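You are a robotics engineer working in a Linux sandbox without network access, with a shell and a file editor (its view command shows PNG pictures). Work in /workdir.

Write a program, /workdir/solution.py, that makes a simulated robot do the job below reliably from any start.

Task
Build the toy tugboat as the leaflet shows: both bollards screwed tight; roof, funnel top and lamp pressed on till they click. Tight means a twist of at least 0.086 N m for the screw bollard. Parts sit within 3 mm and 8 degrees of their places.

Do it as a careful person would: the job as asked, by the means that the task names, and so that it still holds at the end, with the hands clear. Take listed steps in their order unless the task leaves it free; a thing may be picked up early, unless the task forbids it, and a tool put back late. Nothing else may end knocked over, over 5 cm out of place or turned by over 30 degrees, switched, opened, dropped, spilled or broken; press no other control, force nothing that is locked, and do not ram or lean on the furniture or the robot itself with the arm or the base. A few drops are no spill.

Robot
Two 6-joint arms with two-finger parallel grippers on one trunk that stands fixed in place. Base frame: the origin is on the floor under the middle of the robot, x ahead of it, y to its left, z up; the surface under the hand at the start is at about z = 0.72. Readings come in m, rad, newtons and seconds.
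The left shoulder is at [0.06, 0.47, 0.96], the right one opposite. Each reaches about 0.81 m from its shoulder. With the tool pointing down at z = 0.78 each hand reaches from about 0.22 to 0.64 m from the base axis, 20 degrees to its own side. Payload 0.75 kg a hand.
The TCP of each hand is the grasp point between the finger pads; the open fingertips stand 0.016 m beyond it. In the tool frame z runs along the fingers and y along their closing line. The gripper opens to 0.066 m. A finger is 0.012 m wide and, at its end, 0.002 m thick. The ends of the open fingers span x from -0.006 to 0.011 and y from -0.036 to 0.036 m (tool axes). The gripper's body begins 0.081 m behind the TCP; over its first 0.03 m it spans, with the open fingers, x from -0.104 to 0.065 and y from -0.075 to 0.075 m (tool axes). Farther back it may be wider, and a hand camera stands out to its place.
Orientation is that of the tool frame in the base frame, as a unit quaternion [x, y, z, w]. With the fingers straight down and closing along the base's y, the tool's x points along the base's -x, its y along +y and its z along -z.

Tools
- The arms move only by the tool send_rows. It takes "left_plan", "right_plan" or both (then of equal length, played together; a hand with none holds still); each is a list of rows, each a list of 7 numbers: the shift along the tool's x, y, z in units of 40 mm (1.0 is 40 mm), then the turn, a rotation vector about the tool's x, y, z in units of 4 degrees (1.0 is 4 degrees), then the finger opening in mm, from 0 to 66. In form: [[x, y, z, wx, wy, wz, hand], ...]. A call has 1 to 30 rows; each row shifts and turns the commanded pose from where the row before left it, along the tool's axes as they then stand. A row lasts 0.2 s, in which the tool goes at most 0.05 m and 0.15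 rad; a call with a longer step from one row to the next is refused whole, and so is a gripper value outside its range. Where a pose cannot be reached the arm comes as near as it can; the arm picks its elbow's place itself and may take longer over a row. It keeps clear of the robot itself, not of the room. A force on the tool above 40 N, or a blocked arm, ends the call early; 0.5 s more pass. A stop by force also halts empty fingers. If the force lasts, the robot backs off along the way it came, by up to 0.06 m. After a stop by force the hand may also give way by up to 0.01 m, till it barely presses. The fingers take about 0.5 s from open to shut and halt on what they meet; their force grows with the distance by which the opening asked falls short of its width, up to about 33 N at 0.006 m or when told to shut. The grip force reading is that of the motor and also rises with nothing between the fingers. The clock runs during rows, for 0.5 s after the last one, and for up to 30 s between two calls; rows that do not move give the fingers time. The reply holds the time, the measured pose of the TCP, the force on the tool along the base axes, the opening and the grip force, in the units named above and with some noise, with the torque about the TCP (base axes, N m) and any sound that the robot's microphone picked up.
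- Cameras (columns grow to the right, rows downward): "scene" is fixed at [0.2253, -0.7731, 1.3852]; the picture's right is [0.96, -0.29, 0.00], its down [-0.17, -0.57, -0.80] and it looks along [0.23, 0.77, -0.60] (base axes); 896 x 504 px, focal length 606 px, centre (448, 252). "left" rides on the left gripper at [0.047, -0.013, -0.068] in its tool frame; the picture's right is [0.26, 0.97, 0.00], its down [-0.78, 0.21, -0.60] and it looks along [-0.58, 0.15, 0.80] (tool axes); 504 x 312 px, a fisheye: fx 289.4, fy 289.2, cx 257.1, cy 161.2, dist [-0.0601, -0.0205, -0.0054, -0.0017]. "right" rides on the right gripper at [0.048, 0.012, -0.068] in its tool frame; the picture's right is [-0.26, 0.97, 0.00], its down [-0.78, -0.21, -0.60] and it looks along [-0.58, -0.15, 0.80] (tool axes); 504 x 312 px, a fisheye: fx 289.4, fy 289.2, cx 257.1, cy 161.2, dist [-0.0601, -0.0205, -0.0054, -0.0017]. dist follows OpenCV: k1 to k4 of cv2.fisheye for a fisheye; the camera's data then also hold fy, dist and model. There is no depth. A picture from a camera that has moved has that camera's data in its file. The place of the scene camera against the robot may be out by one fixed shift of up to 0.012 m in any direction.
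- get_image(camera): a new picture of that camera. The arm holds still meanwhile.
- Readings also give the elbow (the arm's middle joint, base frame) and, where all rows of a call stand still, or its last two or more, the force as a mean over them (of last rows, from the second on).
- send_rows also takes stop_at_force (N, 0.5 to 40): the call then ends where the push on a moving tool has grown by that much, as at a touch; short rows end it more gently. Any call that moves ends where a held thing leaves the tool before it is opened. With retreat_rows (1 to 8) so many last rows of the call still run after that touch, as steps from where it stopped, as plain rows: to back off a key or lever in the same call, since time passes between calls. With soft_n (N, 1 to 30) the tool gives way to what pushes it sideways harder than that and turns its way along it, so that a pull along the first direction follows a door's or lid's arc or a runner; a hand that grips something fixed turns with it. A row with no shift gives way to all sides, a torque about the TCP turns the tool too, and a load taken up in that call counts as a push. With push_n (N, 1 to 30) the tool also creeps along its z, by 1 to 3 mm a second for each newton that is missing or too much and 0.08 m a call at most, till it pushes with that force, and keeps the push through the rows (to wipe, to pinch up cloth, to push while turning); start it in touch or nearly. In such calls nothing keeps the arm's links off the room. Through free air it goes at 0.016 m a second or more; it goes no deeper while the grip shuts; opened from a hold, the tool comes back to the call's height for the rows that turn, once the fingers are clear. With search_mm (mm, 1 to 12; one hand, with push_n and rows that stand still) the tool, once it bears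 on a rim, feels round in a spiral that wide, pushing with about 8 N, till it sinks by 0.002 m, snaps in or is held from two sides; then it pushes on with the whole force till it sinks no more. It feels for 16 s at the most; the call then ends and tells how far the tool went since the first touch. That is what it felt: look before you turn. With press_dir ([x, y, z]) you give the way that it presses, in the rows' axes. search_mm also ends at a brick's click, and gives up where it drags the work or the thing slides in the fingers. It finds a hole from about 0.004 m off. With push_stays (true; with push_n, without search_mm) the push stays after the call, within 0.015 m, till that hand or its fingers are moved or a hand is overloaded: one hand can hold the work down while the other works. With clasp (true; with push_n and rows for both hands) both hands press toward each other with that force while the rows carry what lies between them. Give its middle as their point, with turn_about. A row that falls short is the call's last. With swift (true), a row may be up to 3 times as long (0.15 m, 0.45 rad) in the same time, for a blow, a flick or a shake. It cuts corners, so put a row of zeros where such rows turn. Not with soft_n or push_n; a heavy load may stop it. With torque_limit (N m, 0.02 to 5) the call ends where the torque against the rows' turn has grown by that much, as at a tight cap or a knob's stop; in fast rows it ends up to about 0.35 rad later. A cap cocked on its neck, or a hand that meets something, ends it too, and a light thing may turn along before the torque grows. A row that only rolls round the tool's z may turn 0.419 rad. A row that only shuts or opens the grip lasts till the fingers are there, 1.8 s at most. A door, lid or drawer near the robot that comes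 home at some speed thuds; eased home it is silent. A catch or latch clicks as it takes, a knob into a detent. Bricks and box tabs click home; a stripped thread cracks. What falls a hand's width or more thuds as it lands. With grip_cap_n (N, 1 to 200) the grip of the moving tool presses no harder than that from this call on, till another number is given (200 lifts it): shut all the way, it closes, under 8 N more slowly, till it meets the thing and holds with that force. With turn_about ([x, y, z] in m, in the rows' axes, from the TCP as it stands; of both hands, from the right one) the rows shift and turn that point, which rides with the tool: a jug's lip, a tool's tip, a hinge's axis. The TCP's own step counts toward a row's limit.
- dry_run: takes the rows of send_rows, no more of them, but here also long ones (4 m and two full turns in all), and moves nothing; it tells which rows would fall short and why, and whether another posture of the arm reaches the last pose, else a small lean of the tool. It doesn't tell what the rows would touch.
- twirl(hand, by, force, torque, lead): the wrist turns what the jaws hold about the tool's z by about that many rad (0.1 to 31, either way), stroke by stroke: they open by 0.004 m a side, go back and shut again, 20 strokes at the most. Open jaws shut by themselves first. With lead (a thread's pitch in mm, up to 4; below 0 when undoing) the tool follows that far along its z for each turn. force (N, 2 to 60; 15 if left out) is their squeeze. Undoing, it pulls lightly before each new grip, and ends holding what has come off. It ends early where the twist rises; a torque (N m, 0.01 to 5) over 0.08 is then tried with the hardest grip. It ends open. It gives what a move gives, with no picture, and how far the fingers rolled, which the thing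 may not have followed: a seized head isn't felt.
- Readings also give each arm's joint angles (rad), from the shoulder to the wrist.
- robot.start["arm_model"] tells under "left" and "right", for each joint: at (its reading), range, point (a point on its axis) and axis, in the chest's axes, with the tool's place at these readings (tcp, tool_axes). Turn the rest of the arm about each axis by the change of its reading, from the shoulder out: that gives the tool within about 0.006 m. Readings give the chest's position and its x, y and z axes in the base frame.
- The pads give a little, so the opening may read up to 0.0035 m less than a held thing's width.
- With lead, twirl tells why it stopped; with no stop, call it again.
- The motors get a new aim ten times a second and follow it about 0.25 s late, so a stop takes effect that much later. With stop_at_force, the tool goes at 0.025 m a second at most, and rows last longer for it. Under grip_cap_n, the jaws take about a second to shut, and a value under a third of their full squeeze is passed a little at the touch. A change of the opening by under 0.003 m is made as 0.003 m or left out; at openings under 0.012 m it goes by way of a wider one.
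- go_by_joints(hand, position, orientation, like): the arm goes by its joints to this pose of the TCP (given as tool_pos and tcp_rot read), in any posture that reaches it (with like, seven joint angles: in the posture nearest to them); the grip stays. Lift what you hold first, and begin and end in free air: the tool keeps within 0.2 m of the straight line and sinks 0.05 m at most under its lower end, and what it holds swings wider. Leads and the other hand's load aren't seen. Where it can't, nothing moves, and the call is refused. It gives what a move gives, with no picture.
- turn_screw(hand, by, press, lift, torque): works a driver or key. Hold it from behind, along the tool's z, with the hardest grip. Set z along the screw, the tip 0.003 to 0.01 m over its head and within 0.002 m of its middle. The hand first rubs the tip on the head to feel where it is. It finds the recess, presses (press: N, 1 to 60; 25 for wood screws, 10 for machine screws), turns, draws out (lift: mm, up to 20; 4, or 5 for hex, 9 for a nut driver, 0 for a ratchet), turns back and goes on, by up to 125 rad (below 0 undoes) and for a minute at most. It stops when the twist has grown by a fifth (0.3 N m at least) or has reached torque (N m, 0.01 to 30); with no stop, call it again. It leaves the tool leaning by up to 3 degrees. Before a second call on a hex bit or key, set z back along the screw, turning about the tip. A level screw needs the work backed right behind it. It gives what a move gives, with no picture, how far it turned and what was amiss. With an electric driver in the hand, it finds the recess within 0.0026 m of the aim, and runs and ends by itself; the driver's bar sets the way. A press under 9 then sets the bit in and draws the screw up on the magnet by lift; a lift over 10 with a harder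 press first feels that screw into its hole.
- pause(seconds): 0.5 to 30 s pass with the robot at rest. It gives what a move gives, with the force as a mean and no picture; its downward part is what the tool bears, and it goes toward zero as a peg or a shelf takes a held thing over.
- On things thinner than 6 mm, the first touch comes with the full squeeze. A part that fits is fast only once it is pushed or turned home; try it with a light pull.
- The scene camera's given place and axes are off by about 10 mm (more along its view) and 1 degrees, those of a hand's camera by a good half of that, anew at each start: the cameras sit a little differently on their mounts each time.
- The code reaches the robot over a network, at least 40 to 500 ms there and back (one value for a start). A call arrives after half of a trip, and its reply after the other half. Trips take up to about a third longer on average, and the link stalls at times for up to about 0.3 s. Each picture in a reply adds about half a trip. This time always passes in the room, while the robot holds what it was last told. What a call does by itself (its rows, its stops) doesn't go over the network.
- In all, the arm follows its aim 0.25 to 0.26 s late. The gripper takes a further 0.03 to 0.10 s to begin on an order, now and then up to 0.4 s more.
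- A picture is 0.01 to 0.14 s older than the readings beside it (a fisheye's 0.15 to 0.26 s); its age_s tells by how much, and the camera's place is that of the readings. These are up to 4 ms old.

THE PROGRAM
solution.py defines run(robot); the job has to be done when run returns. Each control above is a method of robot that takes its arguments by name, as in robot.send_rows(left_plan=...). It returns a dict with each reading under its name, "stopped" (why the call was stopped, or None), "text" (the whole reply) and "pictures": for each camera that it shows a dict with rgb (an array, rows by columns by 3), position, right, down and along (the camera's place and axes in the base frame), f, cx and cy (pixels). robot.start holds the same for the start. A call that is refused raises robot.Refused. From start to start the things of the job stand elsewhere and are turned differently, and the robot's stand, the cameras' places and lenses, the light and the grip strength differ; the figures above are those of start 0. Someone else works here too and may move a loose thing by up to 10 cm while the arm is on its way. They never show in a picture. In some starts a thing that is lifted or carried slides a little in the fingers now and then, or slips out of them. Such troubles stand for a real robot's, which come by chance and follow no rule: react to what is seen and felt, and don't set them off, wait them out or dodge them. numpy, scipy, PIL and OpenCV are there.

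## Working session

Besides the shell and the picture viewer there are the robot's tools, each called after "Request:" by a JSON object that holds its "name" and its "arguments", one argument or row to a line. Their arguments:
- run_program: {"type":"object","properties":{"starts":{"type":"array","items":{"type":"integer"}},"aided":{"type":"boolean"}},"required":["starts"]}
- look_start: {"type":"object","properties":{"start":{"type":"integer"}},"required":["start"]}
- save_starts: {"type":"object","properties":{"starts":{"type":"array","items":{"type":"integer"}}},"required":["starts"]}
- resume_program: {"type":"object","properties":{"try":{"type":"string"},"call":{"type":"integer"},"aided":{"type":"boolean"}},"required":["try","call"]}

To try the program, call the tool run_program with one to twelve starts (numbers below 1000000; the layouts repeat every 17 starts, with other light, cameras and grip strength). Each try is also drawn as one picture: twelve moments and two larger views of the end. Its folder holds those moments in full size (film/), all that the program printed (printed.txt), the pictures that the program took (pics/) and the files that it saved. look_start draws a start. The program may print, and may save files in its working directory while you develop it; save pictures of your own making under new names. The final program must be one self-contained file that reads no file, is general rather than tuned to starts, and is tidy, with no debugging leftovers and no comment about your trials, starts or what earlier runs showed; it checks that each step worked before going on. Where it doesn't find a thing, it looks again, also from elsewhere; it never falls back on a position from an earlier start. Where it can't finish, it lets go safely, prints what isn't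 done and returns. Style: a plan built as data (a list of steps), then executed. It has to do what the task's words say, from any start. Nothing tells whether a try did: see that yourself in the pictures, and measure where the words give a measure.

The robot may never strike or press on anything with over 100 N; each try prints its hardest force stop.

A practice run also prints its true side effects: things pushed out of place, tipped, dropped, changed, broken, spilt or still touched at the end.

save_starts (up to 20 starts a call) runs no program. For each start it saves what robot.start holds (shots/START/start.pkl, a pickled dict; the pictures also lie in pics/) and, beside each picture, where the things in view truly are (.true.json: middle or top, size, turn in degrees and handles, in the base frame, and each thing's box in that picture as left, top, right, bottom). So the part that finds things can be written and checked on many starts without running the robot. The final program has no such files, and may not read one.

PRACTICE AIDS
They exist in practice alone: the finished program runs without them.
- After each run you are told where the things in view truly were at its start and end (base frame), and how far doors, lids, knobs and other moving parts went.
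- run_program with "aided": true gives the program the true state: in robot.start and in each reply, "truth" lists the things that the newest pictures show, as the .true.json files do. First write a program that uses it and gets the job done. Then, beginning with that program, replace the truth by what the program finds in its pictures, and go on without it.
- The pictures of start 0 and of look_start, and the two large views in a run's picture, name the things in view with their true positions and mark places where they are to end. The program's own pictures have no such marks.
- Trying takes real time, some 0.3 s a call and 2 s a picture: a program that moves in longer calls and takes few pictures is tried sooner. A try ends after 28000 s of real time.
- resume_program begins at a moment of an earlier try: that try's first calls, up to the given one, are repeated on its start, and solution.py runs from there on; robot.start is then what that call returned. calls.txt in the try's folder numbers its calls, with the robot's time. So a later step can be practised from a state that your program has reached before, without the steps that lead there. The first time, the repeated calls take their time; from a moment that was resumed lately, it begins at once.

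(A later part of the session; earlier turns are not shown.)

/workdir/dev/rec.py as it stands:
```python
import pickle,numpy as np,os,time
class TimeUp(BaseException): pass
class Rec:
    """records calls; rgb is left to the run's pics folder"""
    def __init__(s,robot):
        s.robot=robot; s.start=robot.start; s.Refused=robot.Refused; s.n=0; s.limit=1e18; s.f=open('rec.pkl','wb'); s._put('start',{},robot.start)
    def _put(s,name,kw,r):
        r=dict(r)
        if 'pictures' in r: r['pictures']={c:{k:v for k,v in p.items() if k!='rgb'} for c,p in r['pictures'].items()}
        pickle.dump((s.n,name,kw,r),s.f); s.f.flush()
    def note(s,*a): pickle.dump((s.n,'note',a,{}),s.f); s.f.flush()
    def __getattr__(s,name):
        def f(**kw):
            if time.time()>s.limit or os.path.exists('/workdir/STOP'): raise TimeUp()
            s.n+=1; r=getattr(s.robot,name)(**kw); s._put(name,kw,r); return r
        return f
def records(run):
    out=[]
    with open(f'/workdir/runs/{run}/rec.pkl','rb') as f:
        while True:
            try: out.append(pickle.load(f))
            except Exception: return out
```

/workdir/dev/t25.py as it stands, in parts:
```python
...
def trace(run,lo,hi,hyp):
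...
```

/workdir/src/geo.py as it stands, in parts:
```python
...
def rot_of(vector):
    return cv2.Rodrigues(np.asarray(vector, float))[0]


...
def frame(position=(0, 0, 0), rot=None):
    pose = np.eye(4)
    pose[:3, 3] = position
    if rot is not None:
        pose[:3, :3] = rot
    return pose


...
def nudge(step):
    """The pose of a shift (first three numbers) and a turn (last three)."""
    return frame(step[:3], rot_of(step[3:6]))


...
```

```bash
cd /workdir/dev; cat > t26.py <<'E'
from t25 import *
from scipy.linalg import expm
S=np.array([0.04]*3+[np.radians(4)]*3)
def screw(v):
    M=np.zeros((4,4)); w=v[3:]; M[:3,:3]=[[0,-w[2],w[1]],[w[2],0,-w[0]],[-w[1],w[0],0]]; M[:3,3]=v[:3]; return expm(M)
H={'plain':nudge,'r2':lambda v:nudge(np.round(v/S,2)*S),'r3':lambda v:nudge(np.round(v/S,3)*S),'turnfirst':lambda v:frame(rot=rot_of(v[3:]))@frame(v[:3]),'screw':screw,
 'tiny.1':lambda v:nudge(np.r_[v[:3]*(np.linalg.norm(v[:3])>1e-4),v[3:]]),'tiny.5':lambda v:nudge(np.r_[v[:3]*(np.linalg.norm(v[:3])>5e-4),v[3:]])}
for run,lo,hi in(('027_start7',341,430),('027_start6',155,216),('027_start1',328,400)):
  for name,h in H.items():
    O=trace(run,lo,hi,h); P=np.array([o[2] for p,o in zip(O,O[1:]) if p[1]==30 and o[4]>0.03])
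    print(run,name,len(P),np.polyfit(np.arange(len(P)),P,1)[0])
O=trace('027_start7',353,359,nudge)
for o in O:
    print(o[0],{k:v for k,v in o[7].items() if 'plan' not in k}); print(np.array2string(np.array(o[7]['right_plan']),precision=4))
print(O[1][6]['text'])
E
python3 t26.py
```

```text
027_start7 plain 9 [-0.91 -0.75  0.49]
027_start7 r2 9 [-2.41 -1.5  -0.15]
027_start7 r3 9 [-1.19 -0.93  0.51]
027_start7 turnfirst 9 [ 1.77 -2.01 -0.82]
027_start7 screw 9 [ 0.43 -1.37 -0.16]
027_start7 tiny.1 9 [-0.91 -0.75  0.49]
027_start7 tiny.5 9 [-1.78 -1.7  -0.97]
027_start6 plain 7 [ 1.61  0.48 -0.08]
027_start6 r2 7 [ 0.06  1.68 -1.19]
027_start6 r3 7 [ 1.43  0.38 -0.03]
027_start6 turnfirst 7 [ 3.69 -1.62 -0.57]
027_start6 screw 7 [ 2.65 -0.57 -0.32]
027_start6 tiny.1 7 [ 1.61  0.48 -0.08]
027_start6 tiny.5 7 [ 5.5  -1.85 -0.37]
027_start1 plain 10 [ 0.02 -0.07 -0.07]
027_start1 r2 10 [ 1.14  0.53 -2.2 ]
027_start1 r3 10 [ 0.1  -0.07 -0.06]
027_start1 turnfirst 10 [ 0.5   0.42 -0.31]
027_start1 screw 10 [ 0.26  0.18 -0.19]
027_start1 tiny.1 10 [ 0.51  0.27 -0.3 ]
027_start1 tiny.5 10 [-2.2  -1.97 -2.49]
353 {'grip_cap_n': 20}
[[0. 0. 0. 0. 0. 0. 0.]]
354 {}
[[ 0.0686 -0.0502  0.1449 -0.3815 -0.1524  1.7427  0.    ]
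 [ 0.0019 -0.0103 -0.001  -0.1251 -0.0021  1.4275  0.    ]
 [ 0.002  -0.0103 -0.0008 -0.1254 -0.0022  1.427   0.    ]
 [ 0.0021 -0.0103 -0.0006 -0.1257 -0.0023  1.4265  0.    ]
 [ 0.0022 -0.0104 -0.0004 -0.1259 -0.0023  1.4259  0.    ]
 [ 0.0022 -0.0104 -0.0002 -0.1262 -0.0023  1.4254  0.    ]
 [ 0.0023 -0.0105  0.0001 -0.1264 -0.0022  1.4249  0.    ]
 [ 0.0024 -0.0106  0.0003 -0.1266 -0.0021  1.4245  0.    ]
 [ 0.0024 -0.0107  0.0005 -0.1268 -0.0019  1.424   0.    ]
 [ 0.0024 -0.0108  0.0007 -0.1269 -0.0017  1.4236  0.    ]
 [ 0.0024 -0.011   0.0009 -0.127  -0.0015  1.4231  0.    ]
 [ 0.0024 -0.0111  0.0011 -0.1271 -0.0013  1.4228  0.    ]
 [ 0.0023 -0.0112  0.0012 -0.1271 -0.001   1.4224  0.    ]
 [ 0.0022 -0.0113  0.0014 -0.1271 -0.0008  1.4221  0.    ]
 [ 0.0021 -0.0113  0.0015 -0.1271 -0.0005  1.4218  0.    ]
 [-0.0426 -0.0143  0.0013 -0.1251 -0.1275  1.4221  0.    ]
 [ 0.1117 -0.017  -0.1302 -0.1277 -0.0248  1.4229  0.    ]
 [ 0.0021 -0.0113  0.0022 -0.1257  0.0003  1.4223  0.    ]
 [ 0.0021 -0.0113  0.0025 -0.1256  0.0005  1.4222  0.    ]
 [ 0.0021 -0.0113  0.0027 -0.1254  0.0008  1.4221  0.    ]
 [ 0.0021 -0.0113  0.003  -0.1252  0.001   1.4221  0.    ]
 [ 0.0021 -0.0114  0.0032 -0.1249  0.0011  1.4221  0.    ]
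 [ 0.0022 -0.0114  0.0033 -0.1246  0.0012  1.4221  0.    ]
 [ 0.0022 -0.0114  0.0035 -0.1244  0.0013  1.4222  0.    ]
 [ 0.0022 -0.0114  0.0036 -0.1241  0.0013  1.4224  0.    ]
 [ 0.0023 -0.0114  0.0036 -0.1238  0.0013  1.4226  0.    ]
 [ 0.0023 -0.0115  0.0037 -0.1235  0.0012  1.4228  0.    ]
 [ 0.0023 -0.0115  0.0037 -0.1232  0.0011  1.4231  0.    ]
 [ 0.0023 -0.0115  0.0037 -0.123   0.0008  1.4234  0.    ]
 [ 0.0023 -0.0116  0.0036 -0.1228  0.0006  1.4238  0.    ]]
355 {}
[[ 0.0023 -0.0116  0.0035 -0.1226  0.0002  1.4242  0.    ]]
356 {}
[[ 0.0753 -0.004   0.0606 -0.009   0.0263 -0.1894  0.    ]
 [ 0.      0.      0.      0.      0.      0.      0.    ]]
357 {}
[[ 0.   0.   0.   0.   0.   0.  35.1]]
358 {}
[[-0.0315  0.071   0.063   0.1531 -0.0405 -0.1536 35.1   ]
 [-0.0075  0.0101 -0.0021  0.1239  0.0018 -1.4164 35.1   ]
 [ 0.0564  0.0215  0.0017  0.129   0.001  -1.4938 35.1   ]
 [-0.0013  0.0107 -0.002   0.1247  0.0013 -1.4228 35.1   ]
 [-0.0011  0.0107 -0.002   0.1249  0.0011 -1.4223 35.1   ]
 [-0.001   0.0108 -0.0021  0.1251  0.001  -1.422  35.1   ]
 [-0.001   0.0108 -0.0022  0.1254  0.001  -1.4217 35.1   ]
 [-0.0009  0.0109 -0.0022  0.1256  0.001  -1.4214 35.1   ]
 [-0.0008  0.011  -0.0022  0.1258  0.001  -1.4212 35.1   ]
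 [-0.0008  0.0111 -0.0022  0.126   0.0011 -1.4211 35.1   ]
 [-0.0008  0.0112 -0.0022  0.1262  0.0012 -1.421  35.1   ]
 [-0.0008  0.0113 -0.0021  0.1264  0.0013 -1.4209 35.1   ]
 [-0.0009  0.0114 -0.0021  0.1266  0.0015 -1.421  35.1   ]
 [-0.0009  0.0115 -0.002   0.1267  0.0017 -1.421  35.1   ]
 [-0.001   0.0115 -0.0019  0.1269  0.0019 -1.4212 35.1   ]
 [-0.0011  0.0115 -0.0018  0.127   0.0021 -1.4213 35.1   ]
 [-0.0453  0.0127 -0.0019  0.1301 -0.1241 -1.4221 35.1   ]
 [ 0.1644  0.0304  0.147   0.0858  0.3047 -1.4341 35.1   ]
 [-0.05   -0.0094 -0.2828  0.2019 -0.3187 -1.4082 35.1   ]
 [-0.0012  0.0114 -0.0007  0.1259  0.0031 -1.4236 35.1   ]
 [-0.0012  0.0114 -0.0004  0.1258  0.0034 -1.4239 35.1   ]
 [-0.0012  0.0113 -0.0001  0.1257  0.0037 -1.4243 35.1   ]
 [-0.0012  0.0113  0.0003  0.1255  0.0039 -1.4247 35.1   ]
 [-0.0011  0.0113  0.0006  0.1253  0.0041 -1.4251 35.1   ]
 [-0.0011  0.0113  0.001   0.1251  0.0043 -1.4255 35.1   ]
 [-0.0011  0.0113  0.0013  0.1248  0.0044 -1.426  35.1   ]
 [-0.0011  0.0114  0.0016  0.1245  0.0044 -1.4264 35.1   ]
 [-0.0011  0.0114  0.0019  0.1242  0.0044 -1.4269 35.1   ]
 [-0.0011  0.0114  0.0022  0.1239  0.0043 -1.4273 35.1   ]
 [-0.0011  0.0115  0.0025  0.1236  0.0042 -1.4278 35.1   ]]
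359 {}
[[-0.0012  0.0115  0.0028  0.1233  0.004  -1.4282 35.1   ]
 [-0.0012  0.0116  0.003   0.1231  0.0036 -1.4287 35.1   ]
 [ 0.      0.      0.      0.      0.      0.     35.1   ]]
clock: 799.8
left_tool_pos: [0.3282, 0.4705, 1.0004]
left_tcp_rot: [-0.002, 1.0, -0.003, 0.002]
left_force: [0.9, 0.4, 0.1]
left_ft_torque: [-0.01, -0.02, 0.0]
left_opening: 0.0416
left_grip_force: 0.1
left_joint angles: [-0.005, -0.279, 0.0, 2.068, 0.005, 1.351, -0.003]
left_elbow: [0.0351, 0.4701, 1.265]
right_tool_pos: [0.4619, -0.2359, 0.8088]
right_tcp_rot: [0.426, 0.904, 0.0, -0.037]
right_force: [4.2, 2.2, -0.1]
right_ft_torque: [-0.02, 0.0, 0.06]
right_opening: 0.0248
right_grip_force: 16.2
right_joint angles: [0.501, 0.614, 0.0, 1.529, 0.07, 1.042, 1.344]
right_elbow: [0.254, -0.3629, 1.1711]
right joints allow a turn about the tool's z of: [1.571, -4.363]
chest position: [0.0001, -0.0, 0.96]
chest axes: [[1.0, 0.0, 0.0], [0.0, 1.0, 0.0], [0.0, 0.0, 1.0]]
```

```bash
cd /workdir/dev; cat > t27.py <<'E'
from aims import *
for run in ('027_start7','027_start1','027_start12','027_start15'):
    O=trace(run); last={}
    for o in O:
        p=last.get(o['side'],o); last[o['side']]=o
        if 'hand' in o['kw']: print(run,o['n'],o['side'],'dq',(o['q']-p['q'])*1e3,'lag',(o['q']-o['aim'])*1e3,'dp',(o['pos']-p['pos'])*1e3,'dt',o['r']['clock']-p['r']['clock'])
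    for s in('right','left'):
        print(s,' '.join(f"{o['n']}:{(o['q']-o['aim'])[0]*1e3-4.8*-np.sign(o['q'][0]-p['q'][0]):.0f}" for p,o in zip([x for x in O if x['side']==s],[x for x in O if x['side']==s][1:]) if abs(o['q'][0]-p['q'][0])>0.1 and o['r'][s+'_opening']>0 and o['kw'].get(s+'_plan') and not any(o['kw'][s+'_plan'][-1][:6])))
E
python3 t27.py
```

```text
027_start7 1 left dq [0. 0. 0. 0. 0. 0.] lag [-0.09 17.56  9.23  0.36  6.   -0.05] dp [0. 0. 0.] dt 0.0
027_start7 3 right dq [0. 0. 0. 0. 0. 0.] lag [-0.03 15.42 11.44  0.24  0.39 -0.02] dp [0. 0. 0.] dt 0.0
right 4:-0 14:-1 16:2 18:2 20:1 22:0 24:1 30:-0 101:1 109:-1 126:3 153:2 155:-1 178:1 181:1 183:2 194:2 199:1 204:1 209:3 216:3 222:3 227:3 232:4 237:5 242:5 247:5 252:6 263:7 276:7 293:12 314:9 322:11 466:-5 472:17 474:5 476:8 478:-4 480:11 482:7 486:-2 488:14 490:13 492:21 494:4 496:17 498:-4 500:9 502:11 504:7 506:-3 508:10 512:-3 514:12 516:7 518:-1 524:10 526:5 528:22 532:36 534:2 536:12 538:4 540:-13 542:5 544:11 546:-10 548:8 550:15 560:4
left 2:0 31:-1 41:-1 43:-0 45:1 47:-0 49:-0 51:1 53:-2 55:0 57:1 65:-2 90:-2 100:-3 156:-3 164:-2 177:-2 294:-4 302:-1 313:-1
027_start1 1 left dq [0. 0. 0. 0. 0. 0.] lag [ 0.21 16.28 11.18 -0.2   1.54  0.15] dp [0. 0. 0.] dt 0.0
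027_start1 3 right dq [0. 0. 0. 0. 0. 0.] lag [-0.33 18.48 11.82  1.15  1.39 -0.17] dp [0. 0. 0.] dt 0.0
right 4:1 16:-4 18:0 20:0 22:-2 24:2 26:-1 28:-5 30:2 326:1 460:2 561:1 563:3 565:6
left 2:4 31:-1 41:-2 43:0 45:-0 47:-1 49:1 51:-0 53:-2 55:-4 65:-3 109:4 298:0 309:4 461:1 470:3 485:4 494:4 508:3 516:4 534:6 541:6 558:2 560:-4 566:4 568:3 572:-1
027_start12 1 left dq [0. 0. 0. 0. 0. 0.] lag [ 0.21 14.15 11.97 -0.25  2.67  0.18] dp [0. 0. 0.] dt 0.0
027_start12 3 right dq [0. 0. 0. 0. 0. 0.] lag [-0.02 18.13 10.7   0.14  5.8  -0.03] dp [0. 0. 0.] dt 0.0
027_start12 69 left dq [ 0.03 -0.54  0.36 -2.86 -0.48 -0.42] lag [-1.01 22.63  9.16 -1.95  0.5  -1.27] dp [-0.3  -0.2  -0.09] dt 0.8999999999999915
027_start12 720 left dq [ 0.56 -1.15 -2.23 -7.95 14.84 -0.53] lag [ 0.62 24.13 15.84 -0.32  1.81  2.05] dp [-1.7  1.6  0.5] dt 0.8999999999998636
right 14:1 16:-0 18:-0 21:-1 25:1 27:1 29:1 31:3 121:5 129:4 145:3 154:3 173:5 376:3 384:6 399:5 401:4 418:4 431:5 442:6 462:4 479:6 497:6 500:5 502:5 539:3 545:6 552:6 557:6 562:7 572:7 585:7 598:7 611:6 621:7 632:3 636:13 658:6 667:7 684:10
left 2:3 32:1 44:-0 46:2 48:-1 50:0 52:-1 54:-1 56:-2 58:-1 72:2 74:-1 85:-2 100:5 108:-7 120:3 174:-2 196:-2 208:-0 215:-4 222:-2 229:-2 234:-3 241:-3 248:-3 254:-4 261:-4 267:-1 274:-3 281:-3 288:-6 295:-7 302:-7 309:-6 317:-5 329:-6 348:-9 357:-1 365:-6 375:2 637:-2 646:-3 657:2 685:1 695:-6 723:2 725:-1
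027_start15 1 left dq [0. 0. 0. 0. 0. 0.] lag [ 0.09 16.38 11.54 -0.67  1.13  0.18] dp [0. 0. 0.] dt 0.0
027_start15 3 right dq [0. 0. 0. 0. 0. 0.] lag [ 0.06 17.08 11.97  0.49  3.2   0.03] dp [0. 0. 0.] dt 0.0
027_start15 397 right dq [-0.23 -0.07  0.97  3.04 -8.71 -0.28] lag [ 2.85 30.3   0.99  0.6   1.78 -0.  ] dp [ 0.79  1.29 -0.11] dt 1.1000000000000227
right 4:-0 16:0 20:2 22:-2 24:1 26:-3 28:-3 30:4 103:-2 111:-1 130:10 302:-2 398:2 400:-0 453:4 548:2 550:-0 552:11
left 2:6 31:-2 43:1 45:-1 47:0 49:1 51:3 53:-2 55:0 57:1 65:1 102:2 131:2 139:-2 269:-15 276:-26 301:-34 454:-26 464:-25 477:-25 485:-25 523:-34 532:-21 547:-36 553:-29 555:-18 559:-41
```

```bash
cd /workdir; ls runs/027_start1 | grep -v "^o0\|^state"; grep -l "crack" -r runs/*/calls.txt runs/*/printed.txt runs/*/log.txt 2>/dev/null | head; ls *.md *.txt 2>/dev/null; cat runs/027_start1/printed.txt | tail -5; sed -n 450,456p runs/027_start1/calls.txt | cut -c1-300
```

```text
base
calls.txt
film
film.png
log.txt
pics
printed.txt
rec.pkl
solution.py
undone [] astray []
450 877.3 s send_rows
451 878.3 s send_rows
452 879.3 s send_rows
453 881.4 s send_rows
454 883.1 s send_rows
455 883.9 s send_rows
456 885.0 s send_rows
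```

```bash
cd /workdir/dev; cat > t28.py <<'E'
from aims import *
import collections
C=collections.Counter()
for d in sorted(glob.glob('/workdir/runs/02*')):
    try: R=records(os.path.basename(d))
    except Exception: continue
    for n,name,kw,r in R:
        if r.get('heard'): C[str(r['heard'])[:80]]+=1
print(C)
R=records('027_start1')
for n,name,kw,r in R:
    if 440<=n<=456 and 'right_force' in r: print(n,name,len(kw.get('right_plan',[])),r['right_ft_torque'],r['right_force'],r['right_grip_force'],r['right_opening'],[ (t['name'],t['centre'],t['yaw']) for t in r.get('truth',[]) if 'bollard' in t['name']])
E
python3 t28.py
```

```text
Counter({'snap': 10, 'thud': 2})
440 send_rows 3 [-0.06, 0.09, 0.07] [-2.2, -2.7, 0.2] 17.8 0.0243 [('screw bollard', [0.511, -0.082, 0.788], 9.0)]
441 send_rows 3 [-0.06, 0.04, 0.08] [-2.9, -4.1, 0.5] 17.4 0.0243 [('screw bollard', [0.511, -0.082, 0.788], -8.0)]
442 send_rows 3 [0.16, 0.01, -0.01] [-3.6, -4.7, -0.3] 17.8 0.0243 [('screw bollard', [0.511, -0.082, 0.788], -25.0)]
443 send_rows 1 [0.15, -0.22, 0.03] [-5.9, -3.9, 0.5] 18.4 0.0243 [('screw bollard', [0.511, -0.082, 0.788], -31.0)]
444 send_rows 2 [-0.09, 0.26, -0.01] [4.4, 4.3, 3.3] 17.4 0.0243 [('screw bollard', [0.511, -0.082, 0.788], -31.0)]
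445 send_rows 1 [0.03, -0.03, -0.01] [-4.5, -2.5, 0.3] 0.1 0.0353 [('screw bollard', [0.511, -0.082, 0.788], -31.0)]
446 send_rows 30 [-0.03, -0.05, -0.02] [-4.8, -3.5, 0.4] 0.0 0.0353 [('screw bollard', [0.511, -0.082, 0.788], -31.0)]
447 send_rows 3 [0.03, -0.03, -0.05] [-4.6, -3.4, 0.3] 0.0 0.0353 [('screw bollard', [0.511, -0.082, 0.788], -31.0)]
448 send_rows 1 [-0.06, 0.05, -0.01] [-3.1, -1.6, 1.5] 19.0 0.0243 [('screw bollard', [0.511, -0.083, 0.788], -31.0)]
449 send_rows 3 [0.12, -0.08, 0.06] [3.4, 2.6, -1.9] 19.3 0.0243 [('screw bollard', [0.511, -0.083, 0.788], -49.0)]
450 send_rows 3 [-0.02, -0.05, 0.22] [4.5, 3.5, -0.6] 18.4 0.0243 [('screw bollard', [0.51, -0.083, 0.788], -65.0)]
451 send_rows 2 [0.04, -0.06, -0.01] [-3.1, -2.0, 0.0] 18.0 0.0243 [('screw bollard', [0.51, -0.083, 0.788], -65.0)]
452 send_rows 1 [0.03, 0.04, 0.03] [0.1, -0.1, -0.1] 0.1 0.0353 [('screw bollard', [0.51, -0.083, 0.788], -65.0)]
453 send_rows 8 [0.02, -0.01, -0.04] [-4.5, -4.2, 0.2] 0.0 0.0353 [('screw bollard', [0.51, -0.083, 0.788], -65.0)]
454 send_rows 1 [0.04, 0.0, -0.02] [-3.5, -1.4, 0.7] 16.6 0.0243 [('screw bollard', [0.512, -0.082, 0.788], -65.0)]
455 send_rows 1 [0.02, 0.06, 0.28] [5.8, 4.2, -1.5] 16.8 0.0243 [('screw bollard', [0.511, -0.082, 0.788], -69.0)]
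456 send_rows 2 [0.07, 0.0, -0.01] [-4.1, -2.1, -2.7] 16.9 0.0243 [('screw bollard', [0.511, -0.082, 0.788], -69.0)]
```

```bash
cd /workdir; sed -n '/STEP fore bollard/,$p' runs/027_start12/log.txt | grep -v "steer" | head -24 | cut -c1-200; grep -A12 "bollard is not right down" -B6 runs/027_start13/log.txt | grep -v steer | cut -c1-200;  grep -A40 "fore bollard the bollard did not come tight" runs/027_start7/log.txt | grep -v steer | cut -c1-200
```

```text
 356 STEP fore bollard
 356 bollard left tilt -0.00 toll 7.89 relay
 358   look 0.98 trim [0.1 0.3 -0.5 0.1 -0.0 -0.1] part 1.28/154 [-0.1 0.0 0.0 -0.0 -0.0 0.4] o0358
 362   gripped 24.50 25.10 2.52 -2.26
 363     in hand 3 0.72 [0.9 0.1 -0.1 -0.2 -0.2 0.0]
 363   look 1.00 trim [0.1 0.3 -0.5 0.1 -0.0 -0.1] host None o0363
 366     in hand 1 0.68 [0.1 -0.0 -0.2 -0.0 -0.2 -0.0]
 366   look 0.84 trim [0.4 1.1 -0.6 -0.2 0.0 -0.4] host None o0366
 368     in hand 1 0.71 [0.0 -0.0 -0.0 0.0 -0.1 -0.0]
 368   look 0.55 trim [0.5 1.0 -0.6 -0.2 0.0 -0.4] host None o0368
 372   opened 41.60 41.50 [-1.0 1.6 0.1]
 374   look 0.64 trim [0.2 0.9 -0.3 -0.3 0.1 -0.1] part 1.33/141 [0.5 -0.7 0.0 0.0 -0.0 0.2] o0374
 374 bollard right tilt 10.00 toll 0.49 
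 377   look 0.83 trim [-0.2 -0.8 0.3 -0.1 -0.2 -0.1] part 1.31/140 [-0.3 -0.4 -0.0 -0.0 -0.0 -1.3] o0377
 381   gripped 24.50 25.10 0.97 1.51
 382     in hand 3 0.62 [-0.7 0.0 0.1 -0.1 -0.1 -0.0]
 382   look 0.82 trim [-0.1 -0.5 0.4 -0.1 -0.1 -0.1] host None o0382
 385     in hand 1 0.62 [-0.2 -0.0 0.3 -0.2 -0.1 -0.0]
 385   look 0.78 trim [1.0 0.7 -0.5 0.1 -0.3 0.0] host [0.0 0.0 0.0 -0.0 -0.0 0.0] o0385
 387     in hand 1 0.65 [-0.1 -0.1 0.2 -0.2 -0.2 0.0]
 387   look 0.65 trim [0.9 0.8 -0.7 0.2 -0.3 -0.0] host [0.0 0.0 -0.0 -0.0 0.0 0.0] o0387
 394   put True 7.91 0.34
 396   opened 41.30 41.50 [-1.9 -0.3 0.2]
 398   sits? [117.6 115.3 116.9] 2.02 5.99 1.31 o0398
 473     stroke 3 to go -1.92 [7.1] [4.1 -0.8] 24.40 [-2.0 -3.8 -0.8]
 480     stroke 3 to go -2.22 [1.6 6.3 6.2] [3.4 -0.7] 24.40 [-3.2 -4.2 -0.4]
 486     stroke 6 to go -2.82 [4.0 15.9] [3.7 -1.0] 24.60 [-2.6 -5.5 0.6]
 491     stroke 1 to go -2.92 [19.7] [2.9 -0.9] 24.60 [-2.8 -2.0 0.1]
 495   sits? [115.3 114.7] 2.84 -0.21 0.33 o0495
 497   sits? [112.6 112.8] 2.85 -0.54 0.11 o0497
 497 !! setback fore bollard the bollard is not right down
 498 STEP fore bollard
 500   sits? [107.4 108.7 51.9] 2.77 -0.92 0.13 o0500
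 502   sits? [115.6 115.9 58.7] 2.21 -0.13 0.55 o0502
 504   look 0.93 trim [0.1 -0.4 0.4 0.0 -0.3 -0.1] part 1.14/121 [-0.4 -0.7 -0.1 0.0 0.0 -0.0] o0504
 504   screw right 32 5.00 [-0.4 -3.0 -0.2 -0.5 -0.1 -0.2] to go 0.00
 509     stroke 3 to go -0.30 [25.7] [2.1 0.5] 24.40 [-2.0 -2.4 0.6]
 515     stroke 1 to go -0.40 [21.5] [2.9 0.1] 24.80 [-2.6 -3.1 0.0]
 519   sits? [115.8 116.9] 2.31 0.38 0.39 o0519
 521   sits? [111.2 111.5] 2.40 -0.00 0.44 o0521
 462 !! setback fore bollard the bollard did not come tight
 465 STEP fore bollard
 467   sits? [48.2 46.9 21.4] 3.14 -1.95 0.41 o0467
 469   sits? [27.3 28.1 21.6] 0.22 -0.59 0.26 o0469
 475   seek [462.1 -231.0 743.0] [bollard] o0475 o0475 o0475
 475   doubtful bollard 0.76 [522.6 -83.9 740.6] 90.00
 475   doubtful bollard 0.59 [458.8 -244.6 790.0] 90.00
 475   doubtful bollard 0.54 [524.0 -123.5 740.6] 90.00
 475   doubtful bollard 0.54 [488.2 -321.7 740.6] 90.00
 481   seek [522.6 -83.9 740.6] [bollard] o0481 o0481 o0481
 481   found bollard 0.88 [463.5 -32.7 787.4] 0.00
 481 bollard right tilt -10.00 toll 0.72 
 483   look 0.13 trim [1.4 0.1 -0.3 0.0 0.2 -0.0] part 0.43/67 [0.1 0.3 0.0 -0.0 0.0 -1.2] o0483
 483 !! setback fore bollard the bollard is not where it was
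 484 STEP fore bollard
 491   seek [463.5 -32.4 743.0] [bollard] o0491 o0491 o0491
 497   seek [331.4 -26.7 738.1] [bollard] o0497 o0497 o0497
 503   seek [531.4 -26.7 738.1] [bollard] o0503 o0503 o0503
 503   doubtful bollard 0.55 [521.5 -54.9 738.0] 0.00
 509   seek [521.5 -54.9 738.0] [bollard] o0509 o0509 o0509
 515   seek [331.4 -206.7 738.1] [bollard] o0515 o0515 o0515
 515   doubtful bollard 0.68 [451.7 -246.0 787.4] 0.00
 521   seek [451.7 -246.0 787.4] [bollard] o0521 o0521 o0521
 521   doubtful bollard 0.63 [476.3 -296.4 740.6] 90.00
 521   doubtful bollard 0.53 [445.0 -235.8 787.4] 0.00
 527   seek [531.4 -206.7 738.1] [bollard] o0527 o0527 o0527
 527   found bollard 0.95 [404.3 -215.7 740.6] 90.00
 527 bollard push right 35.00 [6.6 -32.9 15.9] [-6.1 -34.5 0.0] toll 3.75 at [2.7 15.3 12.2]
 529   look 0.10 trim [0.6 0.8 -0.0 -0.1 0.1 0.1] part 0.18/115 [0.0 -2.1 0.1 -1.7 -0.0 -0.0] o0529
 529 !! setback fore bollard the bollard is not where it was
 529 !!!! FAILED fore bollard fore bollard keeps going wrong
 530 time fore bollard 1224 real 1817 cpu 71
 530 == saved fore bollard
 530 STEP port barrel
 537   seek [402.9 -214.5 743.0] [bollard] o0537 o0537 o0537
 537   doubtful bollard 0.82 [475.2 -288.0 738.0] 180.00
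 537   doubtful bollard 0.77 [449.4 -245.5 787.4] 0.00
 543   seek [475.2 -288.0 738.0] [bollard] o0543 o0543 o0543
 543   doubtful bollard 0.61 [445.8 -243.4 787.4] 0.00
 549   seek [449.4 -245.5 787.4] [bollard] o0549 o0549 o0549
 549 barrel right tilt 15.00 toll 0.41 
```

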